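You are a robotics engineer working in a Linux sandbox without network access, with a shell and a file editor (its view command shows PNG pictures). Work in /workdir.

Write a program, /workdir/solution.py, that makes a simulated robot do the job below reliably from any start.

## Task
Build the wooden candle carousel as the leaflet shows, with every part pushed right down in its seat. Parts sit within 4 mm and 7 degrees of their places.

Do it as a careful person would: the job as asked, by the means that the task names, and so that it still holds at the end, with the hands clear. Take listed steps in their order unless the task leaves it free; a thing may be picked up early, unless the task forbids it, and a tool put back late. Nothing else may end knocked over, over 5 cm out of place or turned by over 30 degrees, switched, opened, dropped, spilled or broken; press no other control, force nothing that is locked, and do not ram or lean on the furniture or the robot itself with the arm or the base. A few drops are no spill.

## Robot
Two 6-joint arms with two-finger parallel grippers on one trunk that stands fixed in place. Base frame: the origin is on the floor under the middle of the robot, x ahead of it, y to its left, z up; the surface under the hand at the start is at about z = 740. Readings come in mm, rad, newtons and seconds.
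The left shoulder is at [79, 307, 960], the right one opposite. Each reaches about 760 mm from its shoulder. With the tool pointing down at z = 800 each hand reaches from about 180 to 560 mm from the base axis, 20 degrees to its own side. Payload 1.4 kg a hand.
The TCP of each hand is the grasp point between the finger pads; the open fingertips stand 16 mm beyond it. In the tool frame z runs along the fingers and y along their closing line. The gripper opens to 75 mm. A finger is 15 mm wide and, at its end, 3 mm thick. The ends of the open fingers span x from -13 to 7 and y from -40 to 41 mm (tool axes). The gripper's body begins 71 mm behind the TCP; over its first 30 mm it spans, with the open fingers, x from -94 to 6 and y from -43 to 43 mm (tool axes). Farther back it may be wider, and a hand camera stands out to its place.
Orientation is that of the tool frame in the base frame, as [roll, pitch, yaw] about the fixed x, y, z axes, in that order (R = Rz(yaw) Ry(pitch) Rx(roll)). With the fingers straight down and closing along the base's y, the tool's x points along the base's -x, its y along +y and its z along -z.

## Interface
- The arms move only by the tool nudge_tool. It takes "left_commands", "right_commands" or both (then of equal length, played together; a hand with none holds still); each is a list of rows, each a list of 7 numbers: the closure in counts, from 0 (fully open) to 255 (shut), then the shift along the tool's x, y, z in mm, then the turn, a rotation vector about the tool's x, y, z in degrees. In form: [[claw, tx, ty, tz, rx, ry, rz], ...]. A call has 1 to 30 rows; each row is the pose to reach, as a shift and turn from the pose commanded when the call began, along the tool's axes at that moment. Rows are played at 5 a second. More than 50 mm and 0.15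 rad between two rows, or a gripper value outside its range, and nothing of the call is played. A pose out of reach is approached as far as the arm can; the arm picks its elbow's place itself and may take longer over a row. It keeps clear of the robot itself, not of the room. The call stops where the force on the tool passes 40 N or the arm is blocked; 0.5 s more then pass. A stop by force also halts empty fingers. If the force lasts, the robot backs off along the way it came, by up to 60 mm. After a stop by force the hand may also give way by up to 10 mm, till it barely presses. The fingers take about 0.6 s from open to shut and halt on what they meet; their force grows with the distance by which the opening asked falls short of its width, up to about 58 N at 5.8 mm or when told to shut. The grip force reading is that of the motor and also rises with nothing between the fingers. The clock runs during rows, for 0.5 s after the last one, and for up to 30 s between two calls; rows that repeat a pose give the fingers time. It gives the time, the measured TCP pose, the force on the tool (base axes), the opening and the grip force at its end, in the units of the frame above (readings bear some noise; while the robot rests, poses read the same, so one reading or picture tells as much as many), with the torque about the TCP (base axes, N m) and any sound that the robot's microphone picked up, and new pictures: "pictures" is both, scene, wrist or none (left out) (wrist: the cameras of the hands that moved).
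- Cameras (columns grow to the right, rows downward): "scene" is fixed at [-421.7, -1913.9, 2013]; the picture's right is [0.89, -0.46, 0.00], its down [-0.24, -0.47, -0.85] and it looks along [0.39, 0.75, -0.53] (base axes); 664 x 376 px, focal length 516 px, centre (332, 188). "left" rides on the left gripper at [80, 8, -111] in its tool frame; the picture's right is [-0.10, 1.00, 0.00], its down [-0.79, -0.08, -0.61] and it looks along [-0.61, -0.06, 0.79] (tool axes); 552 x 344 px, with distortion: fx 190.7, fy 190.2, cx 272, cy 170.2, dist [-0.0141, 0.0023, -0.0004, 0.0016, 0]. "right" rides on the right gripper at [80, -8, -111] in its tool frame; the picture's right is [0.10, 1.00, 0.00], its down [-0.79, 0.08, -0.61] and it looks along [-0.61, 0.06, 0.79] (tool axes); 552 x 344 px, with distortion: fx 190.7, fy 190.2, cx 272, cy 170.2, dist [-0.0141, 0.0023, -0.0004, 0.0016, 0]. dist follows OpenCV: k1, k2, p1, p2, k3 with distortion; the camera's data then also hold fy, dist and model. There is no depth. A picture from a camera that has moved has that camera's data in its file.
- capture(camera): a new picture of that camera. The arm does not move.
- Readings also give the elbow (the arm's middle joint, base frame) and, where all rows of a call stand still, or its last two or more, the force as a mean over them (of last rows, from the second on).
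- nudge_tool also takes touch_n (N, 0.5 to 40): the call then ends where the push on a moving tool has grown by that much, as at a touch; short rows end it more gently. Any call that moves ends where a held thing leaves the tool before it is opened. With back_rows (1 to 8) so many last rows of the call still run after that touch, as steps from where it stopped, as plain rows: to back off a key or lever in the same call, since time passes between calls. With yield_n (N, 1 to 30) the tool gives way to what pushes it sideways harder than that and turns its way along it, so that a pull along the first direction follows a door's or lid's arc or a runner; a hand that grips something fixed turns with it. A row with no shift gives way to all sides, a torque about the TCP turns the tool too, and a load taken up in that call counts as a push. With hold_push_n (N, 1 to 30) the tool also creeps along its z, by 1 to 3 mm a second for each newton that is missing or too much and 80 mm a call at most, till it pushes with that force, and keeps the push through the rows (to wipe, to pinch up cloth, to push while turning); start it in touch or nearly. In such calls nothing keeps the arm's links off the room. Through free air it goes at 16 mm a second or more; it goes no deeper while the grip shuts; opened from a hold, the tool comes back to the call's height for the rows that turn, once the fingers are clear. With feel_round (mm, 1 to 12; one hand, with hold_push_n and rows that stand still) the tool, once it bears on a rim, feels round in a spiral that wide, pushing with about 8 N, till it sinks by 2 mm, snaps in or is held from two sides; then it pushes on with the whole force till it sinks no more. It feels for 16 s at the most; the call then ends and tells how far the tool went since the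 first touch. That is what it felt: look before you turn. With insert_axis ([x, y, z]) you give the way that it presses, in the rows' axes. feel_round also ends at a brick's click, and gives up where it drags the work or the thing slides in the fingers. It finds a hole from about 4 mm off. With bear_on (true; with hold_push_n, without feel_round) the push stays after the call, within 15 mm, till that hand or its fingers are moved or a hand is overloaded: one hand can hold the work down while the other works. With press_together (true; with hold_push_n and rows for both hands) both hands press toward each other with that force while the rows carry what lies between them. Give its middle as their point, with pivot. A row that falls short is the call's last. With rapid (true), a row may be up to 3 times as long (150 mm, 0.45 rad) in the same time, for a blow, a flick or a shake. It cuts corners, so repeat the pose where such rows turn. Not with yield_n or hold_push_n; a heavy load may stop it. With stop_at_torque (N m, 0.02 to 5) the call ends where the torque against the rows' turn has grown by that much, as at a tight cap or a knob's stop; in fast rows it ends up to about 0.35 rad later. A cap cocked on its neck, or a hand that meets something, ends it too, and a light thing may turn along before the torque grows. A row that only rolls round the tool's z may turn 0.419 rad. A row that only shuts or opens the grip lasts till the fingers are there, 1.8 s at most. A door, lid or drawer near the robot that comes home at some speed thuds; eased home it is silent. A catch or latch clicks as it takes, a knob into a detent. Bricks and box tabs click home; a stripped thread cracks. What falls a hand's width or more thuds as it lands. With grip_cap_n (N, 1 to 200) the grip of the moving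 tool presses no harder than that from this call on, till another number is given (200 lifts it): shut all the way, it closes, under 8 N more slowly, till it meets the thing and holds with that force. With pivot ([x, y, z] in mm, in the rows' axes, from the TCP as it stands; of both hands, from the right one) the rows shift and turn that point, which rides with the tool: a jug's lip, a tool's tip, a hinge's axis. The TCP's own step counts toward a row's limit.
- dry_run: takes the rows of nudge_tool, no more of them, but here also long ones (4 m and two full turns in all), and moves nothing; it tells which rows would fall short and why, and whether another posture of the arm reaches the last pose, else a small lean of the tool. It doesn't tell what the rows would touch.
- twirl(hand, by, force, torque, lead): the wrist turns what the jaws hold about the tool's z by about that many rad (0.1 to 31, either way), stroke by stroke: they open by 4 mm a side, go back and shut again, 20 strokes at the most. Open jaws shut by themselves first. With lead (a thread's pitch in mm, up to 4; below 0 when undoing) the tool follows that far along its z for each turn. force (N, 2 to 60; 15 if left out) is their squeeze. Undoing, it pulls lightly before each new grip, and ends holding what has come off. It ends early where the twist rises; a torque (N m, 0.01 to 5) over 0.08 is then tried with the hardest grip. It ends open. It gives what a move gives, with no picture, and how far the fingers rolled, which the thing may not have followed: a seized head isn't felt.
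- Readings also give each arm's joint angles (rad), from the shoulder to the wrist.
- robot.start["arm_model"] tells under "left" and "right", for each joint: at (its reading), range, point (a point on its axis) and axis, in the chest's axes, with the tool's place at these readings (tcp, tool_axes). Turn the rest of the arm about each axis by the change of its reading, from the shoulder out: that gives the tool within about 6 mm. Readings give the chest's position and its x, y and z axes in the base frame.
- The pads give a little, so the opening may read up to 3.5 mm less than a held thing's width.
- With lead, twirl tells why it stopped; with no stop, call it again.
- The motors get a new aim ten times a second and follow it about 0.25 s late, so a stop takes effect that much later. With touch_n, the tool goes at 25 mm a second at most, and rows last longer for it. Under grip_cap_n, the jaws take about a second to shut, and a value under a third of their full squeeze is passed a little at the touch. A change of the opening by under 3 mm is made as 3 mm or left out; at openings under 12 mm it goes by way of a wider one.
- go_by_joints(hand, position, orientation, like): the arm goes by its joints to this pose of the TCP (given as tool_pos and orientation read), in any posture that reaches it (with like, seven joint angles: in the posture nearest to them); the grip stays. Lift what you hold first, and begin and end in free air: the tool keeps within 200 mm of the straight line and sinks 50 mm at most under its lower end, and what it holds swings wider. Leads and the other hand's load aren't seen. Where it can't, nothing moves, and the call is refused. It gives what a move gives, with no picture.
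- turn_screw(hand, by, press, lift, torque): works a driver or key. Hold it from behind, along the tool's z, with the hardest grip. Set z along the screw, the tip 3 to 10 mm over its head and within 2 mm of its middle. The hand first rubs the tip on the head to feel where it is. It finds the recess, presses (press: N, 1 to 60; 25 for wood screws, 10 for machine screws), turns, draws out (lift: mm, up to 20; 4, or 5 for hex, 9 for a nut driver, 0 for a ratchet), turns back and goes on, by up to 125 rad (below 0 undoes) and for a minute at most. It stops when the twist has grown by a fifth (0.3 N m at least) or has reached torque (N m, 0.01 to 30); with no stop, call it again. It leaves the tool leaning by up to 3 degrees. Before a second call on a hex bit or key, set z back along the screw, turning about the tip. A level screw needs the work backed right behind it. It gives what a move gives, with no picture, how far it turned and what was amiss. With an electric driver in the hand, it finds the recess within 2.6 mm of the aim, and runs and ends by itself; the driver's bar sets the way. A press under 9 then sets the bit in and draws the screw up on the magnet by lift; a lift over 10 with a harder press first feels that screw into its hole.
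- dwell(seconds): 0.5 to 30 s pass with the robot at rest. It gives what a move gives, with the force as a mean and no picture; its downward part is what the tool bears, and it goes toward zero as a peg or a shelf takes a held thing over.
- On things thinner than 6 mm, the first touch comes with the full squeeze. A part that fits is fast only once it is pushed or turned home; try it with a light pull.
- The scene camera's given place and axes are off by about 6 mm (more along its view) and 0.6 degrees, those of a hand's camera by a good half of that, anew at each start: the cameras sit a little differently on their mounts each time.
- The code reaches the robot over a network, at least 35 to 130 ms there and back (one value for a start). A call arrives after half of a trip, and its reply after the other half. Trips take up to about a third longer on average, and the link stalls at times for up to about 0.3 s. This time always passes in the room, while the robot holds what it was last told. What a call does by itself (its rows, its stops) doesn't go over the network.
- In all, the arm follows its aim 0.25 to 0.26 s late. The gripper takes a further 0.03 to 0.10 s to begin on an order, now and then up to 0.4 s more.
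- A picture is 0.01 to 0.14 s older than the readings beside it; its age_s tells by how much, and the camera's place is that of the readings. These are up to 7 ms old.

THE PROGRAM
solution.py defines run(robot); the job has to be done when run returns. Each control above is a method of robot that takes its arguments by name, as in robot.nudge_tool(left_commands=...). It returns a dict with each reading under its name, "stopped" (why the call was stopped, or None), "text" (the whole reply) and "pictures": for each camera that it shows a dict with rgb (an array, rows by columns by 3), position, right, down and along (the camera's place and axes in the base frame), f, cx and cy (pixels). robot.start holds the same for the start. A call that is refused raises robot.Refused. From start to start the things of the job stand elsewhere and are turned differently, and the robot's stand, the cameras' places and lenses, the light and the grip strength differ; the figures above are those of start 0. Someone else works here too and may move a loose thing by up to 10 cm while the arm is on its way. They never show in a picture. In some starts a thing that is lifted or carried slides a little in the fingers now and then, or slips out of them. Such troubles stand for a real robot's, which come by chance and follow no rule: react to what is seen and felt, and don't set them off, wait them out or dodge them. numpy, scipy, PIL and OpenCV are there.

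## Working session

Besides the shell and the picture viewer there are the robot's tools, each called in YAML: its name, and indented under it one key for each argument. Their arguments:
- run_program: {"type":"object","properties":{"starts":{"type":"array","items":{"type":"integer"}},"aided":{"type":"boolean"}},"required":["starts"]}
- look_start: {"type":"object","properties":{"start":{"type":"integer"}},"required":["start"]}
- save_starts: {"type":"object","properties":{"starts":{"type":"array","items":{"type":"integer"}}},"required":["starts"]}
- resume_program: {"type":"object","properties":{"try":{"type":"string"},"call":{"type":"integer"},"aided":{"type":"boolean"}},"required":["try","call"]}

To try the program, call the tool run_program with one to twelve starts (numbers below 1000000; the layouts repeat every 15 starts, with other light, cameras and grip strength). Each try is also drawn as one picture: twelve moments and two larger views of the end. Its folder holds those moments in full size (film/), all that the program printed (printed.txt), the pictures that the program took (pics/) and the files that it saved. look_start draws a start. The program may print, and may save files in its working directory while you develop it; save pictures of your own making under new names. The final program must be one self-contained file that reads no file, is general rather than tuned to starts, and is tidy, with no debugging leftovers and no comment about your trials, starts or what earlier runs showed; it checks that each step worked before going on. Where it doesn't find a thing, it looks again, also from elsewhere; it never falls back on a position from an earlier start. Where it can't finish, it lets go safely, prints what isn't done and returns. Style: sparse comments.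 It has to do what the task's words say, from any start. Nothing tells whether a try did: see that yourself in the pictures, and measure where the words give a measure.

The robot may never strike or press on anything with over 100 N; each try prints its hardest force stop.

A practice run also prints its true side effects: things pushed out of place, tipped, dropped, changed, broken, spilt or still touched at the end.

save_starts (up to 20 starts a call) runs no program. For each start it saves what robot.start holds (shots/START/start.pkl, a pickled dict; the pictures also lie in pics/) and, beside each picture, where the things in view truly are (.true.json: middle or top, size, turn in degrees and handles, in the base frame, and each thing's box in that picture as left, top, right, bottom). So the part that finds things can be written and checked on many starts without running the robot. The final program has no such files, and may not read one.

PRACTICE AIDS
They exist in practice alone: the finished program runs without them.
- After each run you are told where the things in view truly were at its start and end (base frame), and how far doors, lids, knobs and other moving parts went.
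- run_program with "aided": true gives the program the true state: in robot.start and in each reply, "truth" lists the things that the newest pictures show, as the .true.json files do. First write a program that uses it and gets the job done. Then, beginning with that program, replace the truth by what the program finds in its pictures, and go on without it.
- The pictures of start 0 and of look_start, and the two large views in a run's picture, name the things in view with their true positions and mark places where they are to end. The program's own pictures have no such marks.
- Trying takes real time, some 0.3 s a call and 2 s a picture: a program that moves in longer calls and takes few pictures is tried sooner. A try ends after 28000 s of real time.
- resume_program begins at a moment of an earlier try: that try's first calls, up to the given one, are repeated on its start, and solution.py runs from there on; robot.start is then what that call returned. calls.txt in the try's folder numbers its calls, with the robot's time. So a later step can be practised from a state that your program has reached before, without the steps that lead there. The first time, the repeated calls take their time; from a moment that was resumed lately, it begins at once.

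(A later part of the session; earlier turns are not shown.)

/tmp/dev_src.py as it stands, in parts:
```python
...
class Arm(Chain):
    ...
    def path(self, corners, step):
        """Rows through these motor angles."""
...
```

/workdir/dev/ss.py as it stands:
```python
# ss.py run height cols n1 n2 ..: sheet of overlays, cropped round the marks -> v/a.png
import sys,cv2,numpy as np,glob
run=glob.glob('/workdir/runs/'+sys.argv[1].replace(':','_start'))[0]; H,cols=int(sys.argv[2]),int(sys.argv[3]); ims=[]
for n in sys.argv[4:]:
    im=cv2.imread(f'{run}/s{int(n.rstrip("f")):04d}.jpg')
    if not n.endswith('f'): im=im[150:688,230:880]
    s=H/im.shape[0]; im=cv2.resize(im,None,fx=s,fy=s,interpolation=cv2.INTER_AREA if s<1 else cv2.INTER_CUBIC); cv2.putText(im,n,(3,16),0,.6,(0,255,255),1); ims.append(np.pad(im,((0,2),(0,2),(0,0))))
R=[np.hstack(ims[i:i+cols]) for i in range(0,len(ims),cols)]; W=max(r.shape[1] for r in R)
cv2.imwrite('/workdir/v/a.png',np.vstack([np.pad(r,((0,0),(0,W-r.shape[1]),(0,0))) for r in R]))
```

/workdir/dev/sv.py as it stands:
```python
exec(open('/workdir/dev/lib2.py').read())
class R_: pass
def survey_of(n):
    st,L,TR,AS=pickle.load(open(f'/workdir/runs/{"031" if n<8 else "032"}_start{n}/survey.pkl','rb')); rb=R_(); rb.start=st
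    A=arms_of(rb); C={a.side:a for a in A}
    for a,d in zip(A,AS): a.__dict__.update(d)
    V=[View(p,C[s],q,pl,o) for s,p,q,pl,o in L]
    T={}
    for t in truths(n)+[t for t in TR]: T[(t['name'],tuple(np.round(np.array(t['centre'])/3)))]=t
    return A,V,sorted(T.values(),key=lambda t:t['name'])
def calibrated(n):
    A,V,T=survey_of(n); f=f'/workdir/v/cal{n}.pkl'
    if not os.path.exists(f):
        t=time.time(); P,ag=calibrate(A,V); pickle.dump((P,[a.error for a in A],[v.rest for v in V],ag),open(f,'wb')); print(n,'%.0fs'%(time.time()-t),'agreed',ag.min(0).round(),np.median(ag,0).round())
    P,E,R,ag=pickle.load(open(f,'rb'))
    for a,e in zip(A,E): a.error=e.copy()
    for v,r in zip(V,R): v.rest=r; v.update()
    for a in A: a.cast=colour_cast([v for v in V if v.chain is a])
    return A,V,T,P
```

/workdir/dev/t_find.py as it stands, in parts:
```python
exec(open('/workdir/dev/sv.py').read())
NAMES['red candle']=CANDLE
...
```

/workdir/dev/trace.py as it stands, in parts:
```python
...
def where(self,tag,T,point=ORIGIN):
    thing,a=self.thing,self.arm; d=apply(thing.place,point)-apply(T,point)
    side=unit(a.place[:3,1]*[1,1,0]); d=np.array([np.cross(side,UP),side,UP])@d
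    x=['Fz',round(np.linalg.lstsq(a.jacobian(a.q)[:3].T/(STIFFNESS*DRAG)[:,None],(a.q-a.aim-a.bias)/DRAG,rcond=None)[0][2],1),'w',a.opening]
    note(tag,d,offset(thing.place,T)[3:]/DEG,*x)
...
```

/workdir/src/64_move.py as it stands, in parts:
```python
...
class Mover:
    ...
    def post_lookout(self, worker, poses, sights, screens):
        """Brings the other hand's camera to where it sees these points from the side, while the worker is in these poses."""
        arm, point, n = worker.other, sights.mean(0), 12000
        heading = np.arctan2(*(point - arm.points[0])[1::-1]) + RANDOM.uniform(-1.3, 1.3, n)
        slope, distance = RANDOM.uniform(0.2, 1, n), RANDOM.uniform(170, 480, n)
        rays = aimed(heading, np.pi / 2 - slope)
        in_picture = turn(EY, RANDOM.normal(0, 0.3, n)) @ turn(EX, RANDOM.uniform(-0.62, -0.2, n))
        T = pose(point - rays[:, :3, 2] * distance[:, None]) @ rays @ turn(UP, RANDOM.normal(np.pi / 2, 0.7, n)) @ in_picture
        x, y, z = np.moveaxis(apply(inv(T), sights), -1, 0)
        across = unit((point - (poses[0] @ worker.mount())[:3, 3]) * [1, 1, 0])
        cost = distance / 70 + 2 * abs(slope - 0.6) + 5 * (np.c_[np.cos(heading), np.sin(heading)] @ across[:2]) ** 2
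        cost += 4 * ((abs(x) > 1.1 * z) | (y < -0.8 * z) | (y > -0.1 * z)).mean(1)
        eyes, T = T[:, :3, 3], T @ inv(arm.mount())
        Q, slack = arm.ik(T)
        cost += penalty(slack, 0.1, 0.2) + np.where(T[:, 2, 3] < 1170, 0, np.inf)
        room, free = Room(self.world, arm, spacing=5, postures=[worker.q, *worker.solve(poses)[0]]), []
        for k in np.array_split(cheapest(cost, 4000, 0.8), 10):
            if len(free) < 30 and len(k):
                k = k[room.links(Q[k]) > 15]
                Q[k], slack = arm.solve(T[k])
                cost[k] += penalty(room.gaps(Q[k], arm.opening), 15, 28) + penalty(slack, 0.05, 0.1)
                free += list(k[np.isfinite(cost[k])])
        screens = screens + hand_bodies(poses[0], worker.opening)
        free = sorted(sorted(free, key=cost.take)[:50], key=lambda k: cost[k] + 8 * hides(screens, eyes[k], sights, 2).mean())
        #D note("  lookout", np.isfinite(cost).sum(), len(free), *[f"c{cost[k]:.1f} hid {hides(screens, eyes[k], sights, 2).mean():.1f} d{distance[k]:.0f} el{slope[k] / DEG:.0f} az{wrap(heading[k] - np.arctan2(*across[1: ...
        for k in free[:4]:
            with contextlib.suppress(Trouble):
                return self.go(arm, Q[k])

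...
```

```bash
cd /workdir && python3 - <<'EOF'
import sys; sys.path.insert(0,'/workdir/dev'); from ed import *
sub('64','np.where(T[:, 2, 3] < 1170, 0, np.inf)','np.where((T[:, 2, 3] < 1170) & (T[:, 0, 3] > 190), 0, np.inf)')
EOF
cat dev/t_find.py dev/ld.py; free -m; grep -v "at grasp\|width\|in hand\|## ck\|home_in" /tmp/k2/log.txt | awk '$1>850' | cut -c1-150 | head -60
```

```text
exec(open('/workdir/dev/sv.py').read())
NAMES['red candle']=CANDLE
def gauge(known,T):
    a=np.array([apply(pl,p.middle)[:2] for p,pl in known if p in(BASE,HUB,TURNTABLE,CROSSBAR)]); b=np.array([next(t['centre'][:2] for t in T if NAMES.get(t['name']) is p) for p,pl in known if p in(BASE,HUB,TURNTABLE,CROSSBAR)])
    za,zb=(a-a.mean(0))@[1,1j],(b-b.mean(0))@[1,1j]; return pose([*b.mean(0),0])@turn(UP,np.angle((zb*za.conj()).sum()))@pose([*-a.mean(0),0])
def report(known,scores,T):
    G=gauge(known,T); out=f'g{np.arctan2(G[1,0],G[0,0])/DEG:.1f}'; last=None
    for (part,pl),s in zip(known,scores):
        if part is not last: out+=f' {part.name[:3]}'+' MISSING'*(KIT[part]-sum(p is part for p,_ in known)); last=part
        pl=G@pl; m=apply(pl,part.middle); tt=[t for t in T if NAMES.get(t['name']) is part]; out+=f' {100*s:.0f}'
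        if tt and part is not CANDLE:
            t=min(tt,key=lambda t:norm(m-t['centre'])); e=m-t['centre']
            dy=wrap((np.arctan2(pl[1,0],pl[0,0])-t['yaw']*DEG)*part.turns)/DEG if part in(VANE,BASE,CROSSBAR) else 0; dt=np.arccos(pl[2,2])/DEG-t['tilt']
            if norm(e)>6 or abs(dy)>8 or abs(dt)>8: out+=f'[BAD {m.round()} e{e.round()} y{dy:.0f} t{dt:.0f}]'
    return out+''.join(' NO '+p.name for p in KIT if all(q is not p for q,_ in known))
if __name__=='__main__':
  for n in map(int,sys.argv[1:]):
    A,V,T,P=calibrated(n); t0=time.time(); T=truths(n)+T
    F=find_kit(V,[],KIT); known=[(p,pl) for p,pl,s in F]; S=[s for *_,s in F]; t1=time.time(); C=find_clutter(V,known)
    import resource
    print(n,report(known,S,T),'%.0fs %.0fs'%(t1-t0,time.time()-t1),len(C),resource.getrusage(0).ru_maxrss>>10,'MB',flush=True); pickle.dump([(p.name,T) for p,T in known],open(f'v/found{n}.pkl','wb')); pickle.dump(C,open(f'v/clutter{n}.pkl','wb'))
import sys,pickle,glob,time,os
for f in sorted(glob.glob('/workdir/src/*.py')): exec(compile(open(f).read(),f,'exec'))
np.set_printoptions(suppress=True,linewidth=200,precision=1)
def oldviews(run,C=None):
    st,L=pickle.load(open(f'/workdir/runs/{run}/log.pkl','rb'))
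    C=C or {s:Chain(st,s) for s in SIDES}; W=[]
    for side,p,R,r,*tag in L:
        for cam,pic in r['pictures'].items():
            if cam=='scene': continue
            c=C[cam]; q=c.motor_angles(r); play=np.tanh((q-c.ik(pose(p,R))[0])/0.002) if cam==side else 0*q
            v=View(pic,c,q,play,r[cam+'_grip_width']); v.tag=tag[0] if tag else ''; v.truth=r.get('truth'); W.append(v)
    return st,C,W
def showerr(C):
    for s,c in C.items():
        e=c.error; print(s,'zero',e[ZERO]*1e3,'sag',e[SAG]*1e3,'play',e[PLAY]*1e3,'load',e[LOAD]*1e3,'\n   stand',e[STAND]*[1,1,1,1e3,1e3,1e3],'link',e[LINK]*1e3,'mount',e[MOUNT]*[1,1,1,1e3,1e3,1e3],'lens',e[LENS]*[1e3,1,1])
               total        used        free      shared  buff/cache   available
Mem:            3984         356        3518          13         340        3628
Swap:              0           0           0
 855.4 direct right c1.1 w9 at [12.  0. 16.] tilt 35->30 from [ 367. -336.  754.] to [ 512. -101.  925.]
 855.4 grasp vane right c1.1 w9 at [12.  0. 16.] tilt 35->30 from [ 367. -336.  754.] to [ 512. -101.  925.]
 875.6 seat vane [ 512.1 -100.7  925.1] 0.1
 882.6   lookout 3867 43 c4.4 hid 0.0 d305 el36 az-87
 911.8 direct right c2.1 w9 at [19.  0. 17.] tilt 41->15 from [ 667. -335.  755.] to [470. -99. 925.]
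 911.8 grasp vane right c2.1 w9 at [19.  0. 17.] tilt 41->15 from [ 667. -335.  755.] to [470. -99. 925.]
 934.3 seat vane [470.2 -99.2 925. ] 0.0
 941.1   lookout 4448 50 c4.3 hid 0.0 d267 el25 az-90
 969.9 direct none
 969.9 spun none
 969.9 fetch right c4.5 w13 at [ 24. -11.   6.] tilt 16->34 from [ 409. -430.  745.] to [ 364. -484.  754.]
 969.9 grasp vane right c4.5 w13 at [ 24. -11.   6.] tilt 16->34 from [ 409. -430.  745.] to [ 364. -484.  754.]
 991.9 set down vane [ 364.2 -484.1  754.4] -3.9
1004.2 direct right c1.4 w9 at [22.  0. 16.] tilt 51->30 from [ 360. -486.  754.] to [ 480. -118.  925.]
1004.2 grasp vane right c1.4 w9 at [22.  0. 16.] tilt 51->30 from [ 360. -486.  754.] to [ 480. -118.  925.]
1020.1 seat vane [ 480.1 -118.   924.8] 0.1
1027.3   lookout 3994 50 c3.3 hid 0.0 d188 el38 az-82
1054.9 direct none
1054.9 spun none
1054.9 fetch right c3.1 w18 at [12. -1. 10.] tilt 27->28 from [ 576. -476.  753.] to [ 384. -411.  754.]
1054.9 grasp vane right c3.1 w18 at [12. -1. 10.] tilt 27->28 from [ 576. -476.  753.] to [ 384. -411.  754.]
1075.9 set down vane [ 318.8 -451.2  768.3] 10.6
1090.4 direct none
1090.4 spun right c3.8 w9 at [12.  0. 16.] tilt 33->30 from [ 314. -451.  754.] to [ 504. -117.  925.]
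1090.4 grasp hub right c0.8 w18 at [-3. -2. 35.] tilt 23->23 from [ 491. -100.  910.] to [ 491. -100.  910.]
1109.3   spun 10 [ 0.   0.   0.  -0.   0.   9.8]
1109.3 direct none
1109.3 spun right c3.8 w9 at [12.  0. 16.] tilt 33->30 from [ 314. -451.  754.] to [ 504. -117.  925.]
1109.3 fetch right c1.8 w9 at [10.  0. 14.] tilt 30->30 from [ 314. -451.  754.] to [ 372. -509.  754.]
1109.3 grasp vane right c1.8 w9 at [10.  0. 14.] tilt 30->30 from [ 314. -451.  754.] to [ 372. -509.  754.]
1126.4 set down vane [ 372.2 -509.4  754.5] -3.9
1138.3 direct none
1138.3 spun right c1.2 w9 at [18.  0. 16.] tilt 51->30 from [ 370. -507.  754.] to [ 473. -110.  925.]
1138.3 grasp hub right c1.8 w17 at [-3. -1. 36.] tilt 45->45 from [ 491. -100.  910.] to [ 491. -100.  910.]
1162.1   spun 74 [ 0.   0.   0.  -0.1  0.1 74.1]
1162.1 direct right c1.4 w9 at [18.  0. 16.] tilt 51->30 from [ 370. -507.  754.] to [ 472. -108.  925.]
1162.1 grasp vane right c1.4 w9 at [18.  0. 16.] tilt 51->30 from [ 370. -507.  754.] to [ 472. -108.  925.]
1180.2 seat vane [ 471.7 -108.3  924.7] 0.1
1187.8   lookout 4186 50 c3.4 hid 0.0 d212 el39 az-82
1215.6 direct none
1215.6 spun none
1215.6 fetch right c4.2 w20 at [ 6. -6. 12.] tilt 22->23 from [ 634. -391.  754.] to [ 381. -369.  754.]
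1215.6 grasp vane right c4.2 w20 at [ 6. -6. 12.] tilt 22->23 from [ 634. -391.  754.] to [ 381. -369.  754.]
1237.6 set down vane [ 380.9 -368.5  754.5] -3.4
1254.7 direct right c1.9 w9 at [21.  0. 17.] tilt 46->23 from [ 377. -367.  754.] to [474. -88. 925.]
1254.7 grasp vane right c1.9 w9 at [21.  0. 17.] tilt 46->23 from [ 377. -367.  754.] to [474. -88. 925.]
1269.6 seat vane [474.1 -87.7 924.7] 0.3
1276.4   lookout 4357 50 c5.5 hid 0.0 d280 el19 az-73
1304.6 direct none
1304.6 spun none
1304.6 fetch right c13.8 w15 at [12.  4. 14.] tilt 34->34 from [ 509. -280.  755.] to [ 354. -498.  757.]
1304.6 grasp vane right c13.8 w15 at [12.  4. 14.] tilt 34->34 from [ 509. -280.  755.] to [ 354. -498.  757.]
1326.6 set down vane [ 354.  -497.7  756.6] -4.0
1340.9 direct none
1340.9 spun right c1.0 w9 at [18.  0. 16.] tilt 51->30 from [ 350. -497.  754.] to [ 473. -110.  925.]
1340.9 grasp hub right c3.3 w14 at [-6.  0. 42.] tilt 38->38 from [ 491. -100.  910.] to [ 491. -100.  910.]
1364.6   spun -74 [  0.    0.    0.    0.1  -0.2 -74.1]
1364.6 direct none
1364.6 spun right c1.0 w9 at [18.  0. 16.] tilt 51->30 from [ 350. -497.  754.] to [ 473. -110.  925.]
1364.6 grasp hub right c3.4 w14 at [-2. -4. 42.] tilt 30->30 from [ 491. -100.  910.] to [ 491. -100.  910.]
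```

run_program:
  starts: [0,1,3,4,5,6,7,8]
  aided: true

```text
start 0: the program ran to its end; ended at 519 s after 329 calls; force stops 0; side effects: none; picture: runs/034_start0/film.png
truly, at the start (base frame, mm): carousel base middle [397.0, -146.0, 758.0], turned 84.0 degrees; spindle middle [458.0, 118.0, 839.0], turned -90.0 degrees; white turntable middle [565.0, 50.0, 753.0], turned -87.0 degrees; green tree middle [637.0, 231.0, 771.0], turned -64.0 degrees; green tree middle [592.0, 187.0, 771.0], turned -2.0 degrees; green tree middle [331.0, 38.0, 771.0], turned 51.0 degrees; turned pillar middle [460.0, 170.0, 825.0], turned -90.0 degrees; turned pillar middle [460.0, 66.0, 825.0], turned -90.0 degrees; crossbar middle [550.0, -400.0, 747.0], turned -90.0 degrees; red hub middle [488.0, 296.0, 759.0], turned 165.0 degrees; vane middle [448.0, -308.0, 768.0], turned 0.0 degrees; vane middle [448.0, -356.0, 768.0], turned 0.0 degrees; vane middle [336.0, -376.0, 747.0], turned -82.0 degrees; vane middle [503.0, -578.0, 747.0], turned 131.0 degrees; vane middle [615.0, -343.0, 747.0], turned 49.0 degrees; vane middle [580.0, -488.0, 754.0], turned 126.0 degrees
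truly, at the end (base frame, mm): carousel base middle [329.0, -150.0, 758.0], turned 91.0 degrees; spindle middle [330.0, -148.0, 839.0], turned -125.0 degrees; white turntable middle [329.0, -149.0, 797.0], turned -90.0 degrees; green tree middle [230.0, -75.0, 753.0], turned 97.0 degrees; green tree middle [346.0, -120.0, 815.0], turned 26.0 degrees; turned pillar middle [460.0, 170.0, 825.0], turned -90.0 degrees; turned pillar middle [460.0, 66.0, 825.0], turned -90.0 degrees; crossbar middle [550.0, -400.0, 747.0], turned -90.0 degrees; red hub middle [488.0, 296.0, 759.0], turned 165.0 degrees; vane middle [448.0, -308.0, 768.0], turned 0.0 degrees; vane middle [448.0, -356.0, 768.0], turned 0.0 degrees; vane middle [336.0, -376.0, 747.0], turned -82.0 degrees; vane middle [503.0, -578.0, 747.0], turned 131.0 degrees; vane middle [615.0, -343.0, 747.0], turned 49.0 degrees; vane middle [580.0, -488.0, 754.0], turned 126.0 degrees; red candle middle [460.0, 14.0, 778.0], turned -90.0 degrees
stopped by file

start 1: the program ran to its end; ended at 1572 s after 1118 calls; force stops 0; side effects: none; picture: runs/034_start1/film.png
truly, at the start (base frame, mm): carousel base middle [448.0, -127.0, 758.0], turned -108.0 degrees; spindle middle [464.0, 151.0, 839.0], turned -86.0 degrees; white turntable middle [604.0, 71.0, 753.0], turned -180.0 degrees; green tree middle [311.0, 152.0, 771.0], turned -165.0 degrees; green tree middle [326.0, 228.0, 771.0], turned 155.0 degrees; green tree middle [321.0, 43.0, 771.0], turned -66.0 degrees; turned pillar middle [463.0, 203.0, 825.0], turned -86.0 degrees; turned pillar middle [470.0, 99.0, 825.0], turned -86.0 degrees; crossbar middle [641.0, -290.0, 747.0], turned -85.0 degrees; red hub middle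 [575.0, 196.0, 759.0], turned -126.0 degrees; vane middle [474.0, -304.0, 768.0], turned 1.0 degrees; vane middle [582.0, -385.0, 747.0], turned 69.0 degrees; vane middle [443.0, -592.0, 760.0], turned 32.0 degrees; vane middle [478.0, -448.0, 768.0], turned 1.0 degrees; vane middle [560.0, -521.0, 747.0], turned -174.0 degrees; vane middle [327.0, -410.0, 747.0], turned -175.0 degrees
truly, at the end (base frame, mm): carousel base middle [352.0, -108.0, 758.0], turned -102.0 degrees; spindle middle [353.0, -108.0, 839.0], turned -113.0 degrees; white turntable middle [352.0, -108.0, 797.0], turned -174.0 degrees; green tree middle [325.0, -128.0, 816.0], turned -162.0 degrees; green tree middle [383.0, -122.0, 815.0], turned -164.0 degrees; green tree middle [349.0, -74.0, 815.0], turned -59.0 degrees; turned pillar middle [368.0, -32.0, 821.0], turned -102.0 degrees; turned pillar middle [335.0, -184.0, 821.0], turned -66.0 degrees; crossbar middle [352.0, -108.0, 887.0], turned -102.0 degrees; red hub middle [355.0, -107.0, 931.0], turned -172.0 degrees; vane middle [414.0, -132.0, 928.0], turned -22.0 degrees; vane middle [363.0, -171.0, 929.0], turned -82.0 degrees; vane middle [405.0, -68.0, 927.0], turned 38.0 degrees; vane middle [346.0, -43.0, 928.0], turned 98.0 degrees; vane middle [295.0, -83.0, 929.0], turned 158.0 degrees; vane middle [304.0, -147.0, 930.0], turned -142.0 degrees
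The carousel is built.

start 3: the program ran to its end; ended at 1414 s after 1037 calls; force stops 0; side effects: wj mill hub is still touched; picture: runs/034_start3/film.png
truly, at the start (base frame, mm): carousel base middle [475.0, -100.0, 758.0], turned -90.0 degrees; spindle middle [461.0, 157.0, 839.0], turned -92.0 degrees; white turntable middle [605.0, 68.0, 753.0], turned -85.0 degrees; green tree middle [313.0, 302.0, 771.0], turned 157.0 degrees; green tree middle [555.0, 305.0, 771.0], turned -62.0 degrees; green tree middle [352.0, 174.0, 771.0], turned 43.0 degrees; turned pillar middle [465.0, 209.0, 825.0], turned -92.0 degrees; turned pillar middle [462.0, 105.0, 825.0], turned -92.0 degrees; crossbar middle [571.0, -394.0, 747.0], turned -84.0 degrees; red hub middle [762.0, 191.0, 759.0], turned 136.0 degrees; vane middle [628.0, -133.0, 747.0], turned -103.0 degrees; vane middle [405.0, -266.0, 769.0], turned -115.0 degrees; vane middle [317.0, -34.0, 747.0], turned 113.0 degrees; vane middle [503.0, -299.0, 747.0], turned -102.0 degrees; vane middle [592.0, -443.0, 757.0], turned 166.0 degrees; vane middle [326.0, -390.0, 751.0], turned 128.0 degrees
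truly, at the end (base frame, mm): carousel base middle [475.0, -100.0, 758.0], turned -90.0 degrees; white turntable middle [475.0, -100.0, 797.0], turned 31.0 degrees; green tree middle [441.0, -101.0, 816.0], turned 25.0 degrees; turned pillar middle [475.0, -178.0, 821.0], turned -123.0 degrees; turned pillar middle [475.0, -22.0, 821.0], turned -111.0 degrees; red hub middle [777.0, 206.0, 766.0], turned 161.0 degrees; vane middle [628.0, -133.0, 747.0], turned -103.0 degrees; vane middle [405.0, -266.0, 769.0], turned -115.0 degrees; vane middle [317.0, -34.0, 747.0], turned 113.0 degrees; vane middle [503.0, -299.0, 747.0], turned -102.0 degrees; vane middle [314.0, -240.0, 747.0], turned -147.0 degrees; vane middle [326.0, -390.0, 751.0], turned 128.0 degrees; red candle middle [417.0, -51.0, 794.0], turned -128.0 degrees; red candle middle [417.0, -149.0, 794.0], turned -108.0 degrees; leaflet middle [804.0, -82.0, 873.0], turned -90.0 degrees; vane block middle [418.0, -378.0, 753.0], turned -90.0 degrees
stopped by file

start 4: the program ran to its end; ended at 1975 s after 1392 calls; force stops 1, the hardest at 40 N; side effects: none; picture: runs/034_start4/film.png
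truly, at the start (base frame, mm): carousel base middle [452.0, -183.0, 758.0], turned 179.0 degrees; spindle middle [458.0, 68.0, 839.0], turned -90.0 degrees; white turntable middle [580.0, 33.0, 753.0], turned 79.0 degrees; green tree middle [379.0, 255.0, 771.0], turned -6.0 degrees; green tree middle [635.0, -92.0, 771.0], turned -11.0 degrees; green tree middle [349.0, -8.0, 771.0], turned 135.0 degrees; turned pillar middle [460.0, 120.0, 825.0], turned -90.0 degrees; turned pillar middle [460.0, 16.0, 825.0], turned -90.0 degrees; crossbar middle [561.0, -472.0, 747.0], turned -72.0 degrees; red hub middle [633.0, 168.0, 759.0], turned 47.0 degrees; vane middle [324.0, -376.0, 747.0], turned -4.0 degrees; vane middle [476.0, -367.0, 747.0], turned -105.0 degrees; vane middle [507.0, -627.0, 747.0], turned 75.0 degrees; vane middle [591.0, -547.0, 756.0], turned 104.0 degrees; vane middle [364.0, -499.0, 751.0], turned -105.0 degrees; vane middle [572.0, -457.0, 753.0], turned -170.0 degrees
truly, at the end (base frame, mm): carousel base middle [334.0, -189.0, 758.0], turned 170.0 degrees; white turntable middle [334.0, -189.0, 797.0], turned 83.0 degrees; green tree middle [368.0, -193.0, 816.0], turned 60.0 degrees; turned pillar middle [411.0, -202.0, 821.0], turned -155.0 degrees; turned pillar middle [257.0, -176.0, 821.0], turned -123.0 degrees; crossbar middle [334.0, -189.0, 887.0], turned -10.0 degrees; red hub middle [333.0, -189.0, 931.0], turned 25.0 degrees; vane middle [397.0, -194.0, 931.0], turned -5.0 degrees; vane middle [305.0, -131.0, 927.0], turned 115.0 degrees; vane middle [296.0, -242.0, 927.0], turned -125.0 degrees; vane middle [269.0, -184.0, 926.0], turned 175.0 degrees; vane middle [576.0, -94.0, 747.0], turned -8.0 degrees; vane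 middle [612.0, -201.0, 751.0], turned -136.0 degrees; red candle middle [296.0, -123.0, 794.0], turned -150.0 degrees; red candle middle [276.0, -238.0, 794.0], turned -32.0 degrees; red candle middle [392.0, -139.0, 794.0], turned -119.0 degrees
Not done: vane (2)

start 5: the program ran to its end; ended at 2033 s after 1584 calls; force stops 0; side effects: wj mould bridge tipped; wj mould bridge was pushed out of place; picture: runs/034_start5/film.png
truly, at the start (base frame, mm): carousel base middle [558.0, -143.0, 758.0], turned -93.0 degrees; spindle middle [464.0, 106.0, 839.0], turned -97.0 degrees; white turntable middle [587.0, 97.0, 753.0], turned -102.0 degrees; green tree middle [560.0, 303.0, 771.0], turned -78.0 degrees; green tree middle [434.0, 296.0, 771.0], turned -93.0 degrees; green tree middle [496.0, 298.0, 771.0], turned 7.0 degrees; turned pillar middle [473.0, 157.0, 825.0], turned -97.0 degrees; turned pillar middle [460.0, 54.0, 825.0], turned -97.0 degrees; crossbar middle [651.0, -495.0, 747.0], turned -25.0 degrees; red hub middle [699.0, 280.0, 759.0], turned -108.0 degrees; vane middle [357.0, -355.0, 747.0], turned 57.0 degrees; vane middle [631.0, -319.0, 747.0], turned 68.0 degrees; vane middle [480.0, -443.0, 768.0], turned -5.0 degrees; vane middle [476.0, -490.0, 768.0], turned -5.0 degrees; vane middle [410.0, -568.0, 769.0], turned -74.0 degrees; vane middle [558.0, -586.0, 747.0], turned -19.0 degrees
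truly, at the end (base frame, mm): carousel base middle [314.0, -140.0, 758.0], turned -94.0 degrees; spindle middle [314.0, -140.0, 839.0], turned 142.0 degrees; white turntable middle [314.0, -140.0, 797.0], turned -168.0 degrees; green tree middle [289.0, -162.0, 816.0], turned -164.0 degrees; green tree middle [347.0, -151.0, 815.0], turned 133.0 degrees; green tree middle [308.0, -107.0, 816.0], turned -135.0 degrees; turned pillar middle [320.0, -62.0, 822.0], turned -151.0 degrees; turned pillar middle [350.0, -15.0, 749.0], turned -112.0 degrees; crossbar middle [316.0, -140.0, 889.0], turned 87.0 degrees; red hub middle [699.0, 280.0, 759.0], turned -108.0 degrees; vane middle [357.0, -355.0, 747.0], turned 57.0 degrees; vane middle [631.0, -319.0, 747.0], turned 68.0 degrees; vane middle [480.0, -443.0, 768.0], turned -5.0 degrees; vane middle [476.0, -490.0, 768.0], turned -5.0 degrees; vane middle [410.0, -568.0, 769.0], turned -74.0 degrees; vane middle [558.0, -586.0, 747.0], turned -19.0 degrees
stopped by file

start 6: the program ran to its end; ended at 883 s after 532 calls; force stops 0; side effects: none; picture: runs/034_start6/film.png
truly, at the start (base frame, mm): carousel base middle [525.0, 50.0, 758.0], turned -90.0 degrees; spindle middle [517.0, 315.0, 839.0], turned -93.0 degrees; white turntable middle [636.0, 277.0, 753.0], turned -106.0 degrees; green tree middle [600.0, 442.0, 771.0], turned 91.0 degrees; green tree middle [408.0, 190.0, 771.0], turned 172.0 degrees; green tree middle [353.0, -19.0, 771.0], turned 96.0 degrees; turned pillar middle [522.0, 367.0, 825.0], turned -93.0 degrees; turned pillar middle [517.0, 263.0, 825.0], turned -93.0 degrees; crossbar middle [296.0, -258.0, 747.0], turned 119.0 degrees; red hub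 middle [296.0, 282.0, 759.0], turned -117.0 degrees; vane middle [665.0, 25.0, 747.0], turned 75.0 degrees; vane middle [367.0, -84.0, 747.0], turned -31.0 degrees; vane middle [647.0, -102.0, 747.0], turned -27.0 degrees; vane middle [618.0, -270.0, 747.0], turned 151.0 degrees; vane middle [494.0, -400.0, 769.0], turned 36.0 degrees; vane middle [604.0, -391.0, 751.0], turned -126.0 degrees
truly, at the end (base frame, mm): carousel base middle [479.0, 52.0, 758.0], turned -90.0 degrees; spindle middle [477.0, 51.0, 839.0], turned -124.0 degrees; white turntable middle [478.0, 52.0, 797.0], turned -123.0 degrees; green tree middle [351.0, 145.0, 750.0], turned 177.0 degrees; green tree middle [476.0, 19.0, 815.0], turned -145.0 degrees; green tree middle [449.0, 70.0, 815.0], turned 92.0 degrees; turned pillar middle [524.0, 367.0, 825.0], turned -93.0 degrees; turned pillar middle [277.0, 54.0, 749.0], turned 145.0 degrees; crossbar middle [296.0, -258.0, 747.0], turned 119.0 degrees; red hub middle [296.0, 282.0, 759.0], turned -117.0 degrees; vane middle [665.0, 25.0, 747.0], turned 75.0 degrees; vane middle [367.0, -84.0, 747.0], turned -31.0 degrees; vane middle [647.0, -102.0, 747.0], turned -27.0 degrees; vane middle [618.0, -270.0, 747.0], turned 151.0 degrees; vane middle [494.0, -400.0, 769.0], turned 36.0 degrees; vane middle [604.0, -391.0, 751.0], turned -126.0 degrees
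stopped by file

start 7: the program ran to its end; ended at 2029 s after 1457 calls; force stops 0; side effects: none; picture: runs/034_start7/film.png
truly, at the start (base frame, mm): carousel base middle [430.0, -208.0, 758.0], turned -89.0 degrees; spindle middle [458.0, 68.0, 839.0], turned -90.0 degrees; white turntable middle [654.0, 151.0, 753.0], turned 98.0 degrees; green tree middle [354.0, 194.0, 771.0], turned 179.0 degrees; green tree middle [578.0, -67.0, 771.0], turned -8.0 degrees; green tree middle [327.0, 109.0, 771.0], turned -100.0 degrees; turned pillar middle [460.0, 120.0, 825.0], turned -90.0 degrees; turned pillar middle [460.0, 16.0, 825.0], turned -90.0 degrees; crossbar middle [635.0, -221.0, 747.0], turned -100.0 degrees; red hub middle [539.0, 188.0, 759.0], turned 141.0 degrees; vane middle [335.0, -369.0, 747.0], turned 8.0 degrees; vane middle [504.0, -386.0, 747.0], turned -141.0 degrees; vane middle [321.0, -527.0, 747.0], turned 138.0 degrees; vane middle [599.0, -469.0, 747.0], turned 59.0 degrees; vane middle [507.0, -656.0, 751.0], turned -16.0 degrees; vane middle [497.0, -554.0, 751.0], turned -81.0 degrees
truly, at the end (base frame, mm): carousel base middle [324.0, -187.0, 758.0], turned -97.0 degrees; white turntable middle [323.0, -186.0, 797.0], turned 95.0 degrees; green tree middle [309.0, -216.0, 816.0], turned -142.0 degrees; green tree middle [304.0, -158.0, 815.0], turned -108.0 degrees; turned pillar middle [333.0, -110.0, 821.0], turned -124.0 degrees; turned pillar middle [314.0, -264.0, 821.0], turned -98.0 degrees; crossbar middle [323.0, -186.0, 887.0], turned -97.0 degrees; red hub middle [322.0, -184.0, 931.0], turned 140.0 degrees; vane middle [344.0, -245.0, 930.0], turned -70.0 degrees; vane middle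 [259.0, -173.0, 928.0], turned 170.0 degrees; vane middle [280.0, -233.0, 929.0], turned -130.0 degrees; vane middle [364.0, -135.0, 928.0], turned 50.0 degrees; vane middle [300.0, -124.0, 927.0], turned 110.0 degrees; vane middle [385.0, -196.0, 929.0], turned -10.0 degrees; red candle middle [272.0, -131.0, 794.0], turned -157.0 degrees; red candle middle [260.0, -228.0, 794.0], turned -137.0 degrees
The carousel is built.

start 8: the program ran to its end; ended at 1728 s after 1297 calls; force stops 0; side effects: none; picture: runs/034_start8/film.png
truly, at the start (base frame, mm): carousel base middle [477.0, -37.0, 758.0], turned -90.0 degrees; spindle middle [459.0, 207.0, 839.0], turned -89.0 degrees; white turntable middle [680.0, 203.0, 753.0], turned -176.0 degrees; green tree middle [408.0, 377.0, 771.0], turned 147.0 degrees; green tree middle [457.0, 375.0, 771.0], turned 130.0 degrees; green tree middle [512.0, 419.0, 771.0], turned -84.0 degrees; turned pillar middle [460.0, 259.0, 825.0], turned -89.0 degrees; turned pillar middle [462.0, 155.0, 825.0], turned -89.0 degrees; crossbar middle [612.0, -278.0, 747.0], turned -89.0 degrees; red hub middle [580.0, 386.0, 759.0], turned 101.0 degrees; vane middle [669.0, -115.0, 747.0], turned -113.0 degrees; vane middle [609.0, -281.0, 760.0], turned 122.0 degrees; vane middle [594.0, -447.0, 747.0], turned 46.0 degrees; vane middle [397.0, -359.0, 747.0], turned -115.0 degrees; vane middle [402.0, -233.0, 751.0], turned -174.0 degrees; vane middle [480.0, -468.0, 769.0], turned 166.0 degrees
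truly, at the end (base frame, mm): carousel base middle [332.0, -67.0, 758.0], turned -84.0 degrees; white turntable middle [331.0, -67.0, 797.0], turned -172.0 degrees; green tree middle [326.0, -34.0, 816.0], turned 84.0 degrees; green tree middle [305.0, -88.0, 815.0], turned 95.0 degrees; turned pillar middle [340.0, -145.0, 821.0], turned -115.0 degrees; turned pillar middle [325.0, 11.0, 821.0], turned -144.0 degrees; crossbar middle [332.0, -67.0, 887.0], turned 95.0 degrees; red hub middle [330.0, -70.0, 931.0], turned 35.0 degrees; vane middle [348.0, -407.0, 751.0], turned 128.0 degrees; vane middle [592.0, 21.0, 751.0], turned -144.0 degrees; vane middle [357.0, -11.0, 932.0], turned 65.0 degrees; vane middle [303.0, -128.0, 925.0], turned -115.0 degrees; vane middle [266.0, -75.0, 927.0], turned -175.0 degrees; vane middle [367.0, -122.0, 926.0], turned -55.0 degrees; red candle middle [279.0, -120.0, 794.0], turned -125.0 degrees; red candle middle [395.0, -110.0, 794.0], turned 144.0 degrees
stopped by file
```

```bash
cd /workdir; sort -k2 -n /tmp/mon.txt | tail -1; awk '{s+=$3}END{print s/NR}' /tmp/mon.txt; for n in 0 1 3 4 5 6 7 8; do echo "== $n $(grep '## ck' runs/034_start$n/log.txt | tail -1)"; grep -B0 "TROUBLE\|look for\|forgotten\|^ *[0-9.]* seat\|^ *[0-9.]* drag\|set down\|  spun" runs/034_start$n/log.txt | sed -e "s/TROUBLE Trouble//; s/seat \([a-z]*\) \[.*\] \(.*\)/\1/; s/look for \([a-z]*\).*/L-\1/; s/set down.*/sd/; s/drag.*/drag/; s/spun.*/spun/" | awk '{t=$1; $1=""; printf "%d%s;", t, $0}'; echo; done
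```

```text
13:33:52 1841 3.36
0.84015
== 0  518.8 ## ck 13 cpu 98 real 744 rss 230 349
167 spindle;0;245 turntable;0;317 tree;0;384 tree;0;401 ("the thing or its holder isn't where it should be");0;406 tree;0;431 ("the thing or its holder isn't where it should be");0;436 TROUBLE Unfit();0;442 sd;0;449 ('out of reach');0;451 tree;0;457 ("the seat doesn't suit the grip any more");0;459 TROUBLE Unfit();0;461 sd;0;470 ('out of reach');0;472 TROUBLE Unfit();0;474 sd;0;487 L-tree;0;518 forgotten;518 ('a thing had to be looked for');
== 1 1545.7 ## ck 24 cpu 234 real 2896 rss 238 349
166 spindle;0;242 turntable;0;308 tree;0;371 tree;0;461 tree;0;548 pillar;0;616 pillar;0;693 candle;0;763 candle;0;838 candle;0;897 candle;0;951 drag;0;989 crossbar;0;1082 hub;0;1141 vane;0;1192 vane;0;1247 vane;0;1305 vane;0;1368 vane;0;1438 sd;0;1474 sd;0;1506 vane;
== 3 1414.3 ## ck 33 cpu 244 real 2464 rss 195 353
128 spindle;0;220 turntable;0;294 tree;0;359 tree;0;457 spun;0;480 tree;0;555 pillar;0;627 pillar;0;722 candle;0;795 candle;0;877 candle;0;939 candle;0;1010 sd;0;1032 ("the grasp doesn't suit");0;1044 ("the grasp doesn't suit");0;1075 sd;0;1116 crossbar;0;1235 L-hub;0;1240 ('a thing had to be looked for');0;1277 ('the fingers missed');0;1303 TROUBLE Stopped('stopped in row 4 (left hand): the held thing left the tool; the commanded pose is now the measured one');0;1305 L-hub;0;1340 TROUBLE Stopped('stopped in row 5 (left hand): the held thing left the tool; the commanded pose is now the measured one');0;1350 ("the grasp doesn't suit");0;1382 TROUBLE Stopped('stopped in row 3 (left hand): the held thing left the tool; the commanded pose is now the measured one');0;1383 L-hub;0;1414 TROUBLE Stopped('stopped in row 2 (left hand): the held thing left the tool; the commanded pose is now the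 measured one');
== 4 1946.3 ## ck 42 cpu 332 real 3709 rss 154 349
180 spindle;0;246 turntable;0;311 tree;0;389 tree;0;450 tree;0;524 pillar;0;609 pillar;0;684 candle;0;760 candle;0;826 candle;0;893 candle;0;979 sd;0;1020 sd;0;1053 crossbar;0;1259 hub;0;1322 vane;0;1386 vane;0;1457 vane;0;1521 sd;0;1557 sd;0;1591 vane;0;1649 L-vane;0;1658 ('a thing had to be looked for');0;1702 sd;0;1758 sd;0;1769 L-vane;0;1769 ('a thing had to be looked for');0;1785 drag;0;1824 ("the grasp doesn't suit");0;1836 ("the grasp doesn't suit");0;1846 ("the grasp doesn't suit");0;1848 drag;0;1876 TROUBLE Stopped('stopped in row 7 (left hand): the force on the tool passed its limit at 40 N (the readings are from after the stop); the commanded pose is now the measured one');0;1880 drag;0;1893 ('the thing has moved');0;1895 drag;0;1924 L-vane;0;1942 ('a thing had to be looked for');
== 5 2032.6 ## ck 32 cpu 280 real 4060 rss 230 350
161 spindle;0;226 turntable;0;279 tree;0;344 tree;0;429 spun;0;462 tree;0;540 pillar;0;780 ("the hole wasn't found");0;783 pillar;0;1012 ("the hole wasn't found");0;1016 TROUBLE Unfit();0;1017 sd;0;1032 L-pillar;0;1067 forgotten;1067 ('a thing had to be looked for');0;1101 pillar;0;1253 sd;0;1289 sd;0;1315 sd;0;1340 sd;0;1368 sd;0;1402 pillar;0;1413 ("the seat doesn't suit the grip any more");0;1415 TROUBLE Unfit();0;1417 sd;0;1452 sd;0;1494 pillar;0;1546 L-pillar;0;1591 candle;0;1662 candle;0;1668 ("the seat doesn't suit the grip any more");0;1670 candle;0;1792 TROUBLE Stopped('the arm fell short');0;1823 candle;0;1885 candle;0;1962 crossbar;
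== 6  882.4 ## ck 26 cpu 257 real 1504 rss 184 347
172 spindle;0;184 ("the thing or its holder isn't where it should be");0;187 spindle;0;194 L-base;0;194 ('a thing had to be looked for');0;199 spindle;0;264 ("the grasp doesn't suit");0;335 sd;0;380 sd;0;408 turntable;0;475 tree;0;541 tree;0;620 TROUBLE Stopped('stopped in row 5 (left hand): the held thing left the tool; the commanded pose is now the measured one');0;621 L-tree;0;692 sd;0;743 sd;0;762 L-tree;0;762 ('a thing had to be looked for');0;783 sd;0;820 ('the fingers missed');0;845 ('the fingers missed');0;869 ('the fingers missed');0;882 ("the grasp doesn't suit");
== 7 2011.3 ## ck 46 cpu 311 real 3882 rss 241 350
157 spindle;0;237 turntable;0;342 tree;0;419 tree;0;497 tree;0;569 pillar;0;639 pillar;0;703 candle;0;786 candle;0;857 candle;0;923 candle;0;987 drag;0;1026 crossbar;0;1125 hub;0;1184 vane;0;1236 vane;0;1293 sd;0;1326 vane;0;1387 sd;0;1416 vane;0;1491 sd;0;1533 sd;0;1547 L-vane;0;1547 ('a thing had to be looked for');0;1561 L-vane;0;1569 ('a thing had to be looked for');0;1589 sd;0;1643 spun;0;1672 TROUBLE Stopped('stopped in row 5 (right hand): the held thing left the tool; the commanded pose is now the measured one');0;1700 TROUBLE Stopped('stopped in row 7 (right hand): the held thing left the tool; the commanded pose is now the measured one');0;1707 ("the grasp doesn't suit");0;1727 sd;1727 ('out of reach');0;1729 vane;0;1768 ("it doesn't sit right");0;1790 vane;0;1849 sd;0;1882 sd;0;1893 drag;0;1911 L-vane;0;1915 ('a thing had to be looked for');0;1955 spun;0;1977 vane;
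== 8 1727.8 ## ck 38 cpu 280 real 3188 rss 185 349
164 spindle;0;222 turntable;0;295 tree;0;353 tree;0;429 tree;0;499 pillar;0;557 pillar;0;626 candle;0;632 ("the seat doesn't suit the grip any more");0;634 candle;0;711 candle;0;783 candle;0;851 candle;0;919 sd;0;934 L-vane;0;934 ('a thing had to be looked for');0;972 TROUBLE Stopped('out of reach');0;975 crossbar;0;1167 hub;0;1232 vane;0;1279 vane;0;1346 sd;0;1374 vane;0;1429 sd;0;1459 vane;0;1533 ('the fingers missed');0;1561 sd;0;1588 ("the grasp doesn't suit");0;1606 ("the grasp doesn't suit");0;1618 ("the grasp doesn't suit");0;1643 sd;0;1698 sd;0;1713 L-vane;0;1721 ('a thing had to be looked for');0;1727 L-vane;0;1727 ('a thing had to be looked for');
```

View /workdir/runs/034_start1/film.png

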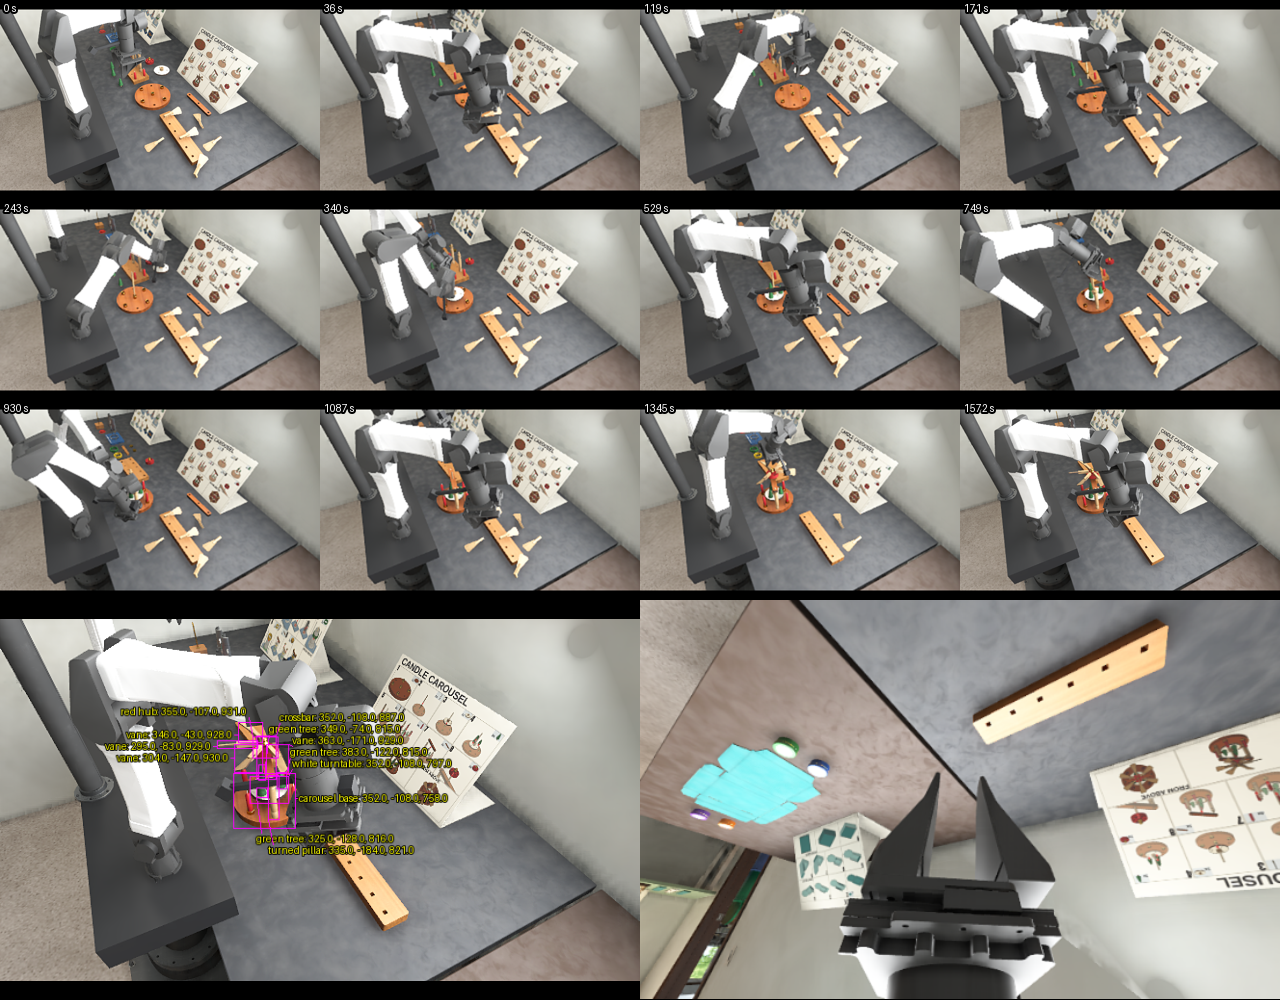

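```bash
cd /workdir && cat > dev/lg.sh <<'EOF'
# lg.sh run:start t0 t1 [grep -v pattern]
awk -v a=$2 -v b=$3 '$1>=a && $1<=b' /workdir/runs/$(echo $1 | sed 's/:/_start/')/log.txt | grep -v "${4:-home_in}" | sed 's/  */ /g; s/\[ /[/g; s/ \]/]/g' | cut -c1-${W:-150}
EOF
for n in 0 1 3 4 5 6 7 8; do awk '/ seat /{if(p)printf "%s%d ",p,c; p=substr($3,1,2); c=0} /entered\?/{c++} END{print p c}' runs/034_start$n/log.txt; done; cat runs/034_start*/log.txt | awk '/home_in/{c[$3]++} END{for(k in c)printf "%s:%d ",k,c[k]; print ""}'; sh dev/lg.sh 034:0 290 440
```

```text
sp1 tu1 tr1 tr0 tr0 tr0 Tr0
sp1 tu1 tr1 tr1 tr1 pi1 pi1 ca1 ca1 ca1 ca1 cr3 hu1 va1 va1 va1 va1 va1 va1
sp1 tu1 tr1 tr1 tr1 pi1 pi1 ca1 ca1 ca1 ca1 cr3
sp1 tu1 tr1 tr1 tr1 pi1 pi1 ca1 ca1 ca1 ca1 cr8 hu1 va1 va1 va1 va1
sp1 tu1 tr1 tr1 tr1 pi8 pi8 pi1 pi0 Tr0 pi1 ca1 ca0 Tr0 ca2 ca1 ca1 cr3
sp0 sp0 sp1 tu1 tr1 tr1
sp1 tu2 tr1 tr1 tr1 pi1 pi1 ca1 ca1 ca1 ca1 cr3 hu1 va1 va1 va1 va1 va1 va0 va1
sp1 tu1 tr1 tr1 tr1 pi1 pi1 ca0 Tr0 ca1 ca1 ca1 ca1 cr7 hu1 va1 va1 va1 va1
0:78 1:110 2:109 3:52 4:37 5:26 6:24 7:8 8:200 
 305.6 see#22 v60 rack 0.70 base 0.62 tree 0.76 pill 0.52 cand 0.81
 307.4 see#23 v61 rack 0.71 base 0.57 tree 0.69 pill 0.51 cand 0.77
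 313.8 at grasp [-0.8 0.6 -1.1 0.1 0.5 -0.]
 316.2 width 23.2 of 21.2
 317.9 see#24 v62 tree* 0.54
 317.9 in hand [-0.6 0.7 -0.4 1.3 -1.3 -0.6] 23.2
 317.9 seat tree [342. -118. 784.] 0.3
 320.3 see#25 v63 base 0.61 tree* 0.61 spin 0.67 turn 0.74
 322.1 lookout 5464 43 c3.5 hid 0.0 d238 el36 az94
 327.0 see#26 v64,65 base 0.51 tree* 0.64 spin 0.72 turn 0.61
 338.4 homed [1.9 2. 5.4] [-0.3 -0.4 -0.2] Fz 0.8 w 23.0
 338.4 see#27 v66,67 base 0.52 tree* 0.61 spin 0.69 turn 0.60
 338.4 seen [2.3 1.3 5.4] [-0.9 -0.6 -0.1] Fz 0.8 w 23.0
 340.4 homed [1. 0.5 4.2] [-0.5 -0.4 0.] Fz 0.7 w 23.0
 341.6 touch [0.4 -2.1 -0.6] [-0.1 -0.1 -0.1] Fz 0.2 w 23.0
 343.2 slid [0.3 -1.3 -2.4] [0.2 0.2 -0.2] Fz 0.6 w 23.0
 346.6 see#28 v68,69 base 0.52 tree* 0.48 spin 0.70 turn 0.55
 346.6 entered? [0.2 -0.1 -7.6] [0.9 -0.5 -3.2] Fz 0.6 w 23.0
 349.0 pressed [1.3 -0.7 -1.3] [-0.4 0.4 -0.3] Fz 6.7 w 23.0
 350.2 see#29 v70,71 base 0.53 tree* 0.48 spin 0.67 turn 0.57
 350.2 eased [0.2 -0. 0.4] [0.9 -0.9 2.5] Fz 0.8 w 23.0
 355.0 see#30 v72,73 base 0.54 spin 0.73 turn 0.60 tree 0.70
 355.0 released [0.4 0.4 0.1] [-0.4 -1.2 2.5] Fz -2.3 w 41.0
 355.0 ## ck 4 cpu 79 real 573 rss 228 349
 355.0 direct left c2.2 w15 at [-2. 7. 50.] tilt 52->54 from [583. 192. 740.] to [291. -149. 785.]
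 355.0 grasp tree left c2.2 w15 at [-2. 7. 50.] tilt 52->54 from [583. 192. 740.] to [291. -149. 785.]
 369.7 see#31 v74 rack 0.77 tree 0.82 tree 0.81 pill 0.40
 371.5 see#32 v75 rack 0.70 tree 0.80 tree 0.78 pill 0.46
 380.8 at grasp [0. -0.4 -0.6 -0.4 -0. 0.1]
 383.2 width 17.6 of 15.4
 384.9 see#33 v76 tree* 0.78
 384.9 in hand [-0.2 0.3 -0.8 -0.2 -0.9 -0.3] 17.6
 384.9 seat tree [291.1 -149.1 784.9] 0.0
 391.9 REPLY ['heard: thud']
 391.9 see#34 v77 base 0.53 tree* 0.18 spin 0.47 turn 0.54 tree 0.79
 396.2 lookout 3892 37 c3.8 hid 0.0 d244 el32 az91
 401.6 see#35 v78,79 base 0.53 tree* 0.05 spin 0.67 turn 0.62 tree 0.56
 401.6 TROUBLE Trouble("the thing or its holder isn't where it should be")
 401.6 ## ck 5 cpu 87 real 625 rss 215 349
 404.4 see#36 v80 tree* 0.13
 406.6 seat tree [291.1 -149.5 784.9] 0.5
 418.3 see#37 v81 base 0.77 tree* 0.40 spin 0.69 turn 0.73
 420.5 lookout 3887 33 c5.6 hid 0.0 d204 el35 az136
 424.8 see#38 v82,83 base 0.65 tree* 0.53 spin 0.64 turn 0.73 tree 0.70
 431.6 homed [1.1 1.8 5.7] [0.1 -0.2 -0.3] Fz 1.3 w 17.3
 431.6 see#39 v84,85 base 0.63 tree* 0.14 spin 0.64 turn 0.71
 431.6 TROUBLE Trouble("the thing or its holder isn't where it should be")
 431.6 ## ck 6 cpu 91 real 655 rss 218 349
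 434.2 see#40 v86 tree* 0.11
 436.4 TROUBLE Unfit()
 436.4 ## ck 7 cpu 91 real 661 rss 161 349
 438.1 see#41 v87 tree* 0.09
```

```bash
cd /workdir && python3 dev/ss.py 034:0 300 4 33 34 35 36 37 38 39 40; sh dev/lg.sh 034:0 436 520 | grep -v "## ck" | head -50
```

```text
 436.4 TROUBLE Unfit()
 438.1 see#41 v87 tree* 0.09
 442.5 set down tree [282.5 4.9 740.] 2.1
 449.5 see#42 v88 rack 0.74 base 0.61 tree* 0.37 spin 0.66
 449.5 TROUBLE Trouble('out of reach')
 451.7 see#43 v89 tree* 0.39
 451.7 seat tree [291.2 -149.7 785.] 0.7
 457.2 see#44 v90 base 0.85 tree* 0.65 turn 0.80
 457.2 TROUBLE Trouble("the seat doesn't suit the grip any more")
 459.2 see#45 v91 
 459.2 TROUBLE Unfit()
 461.1 see#46 v92 
 461.1 set down tree [293.4 18. 740.] 2.4
 470.7 see#47 v93 base 0.71 tree* 0.34 spin 0.65
 470.7 TROUBLE Trouble('out of reach')
 472.8 see#48 v94 tree* 0.39
 472.8 TROUBLE Unfit()
 474.8 see#49 v95 tree* 0.35
 474.8 set down tree [468.5 -51.2 743.1] 13.3
 479.4 see#50 v96 rack 0.85 base 0.66 spin 0.70 pill 0.42
 487.9 see#51 v97 rack 0.81 base 0.66 tree 0.01 spin 0.73
 487.9 look for tree [458.5 -43.1 771.]
 499.5 see#52 v98 tree 0.02
 504.7 see#53 v99 tree 0.10
 518.8 see#54 v100 
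 518.8 forgotten
 518.8 TROUBLE Trouble('a thing had to be looked for')
 518.8 END cpu 98
```

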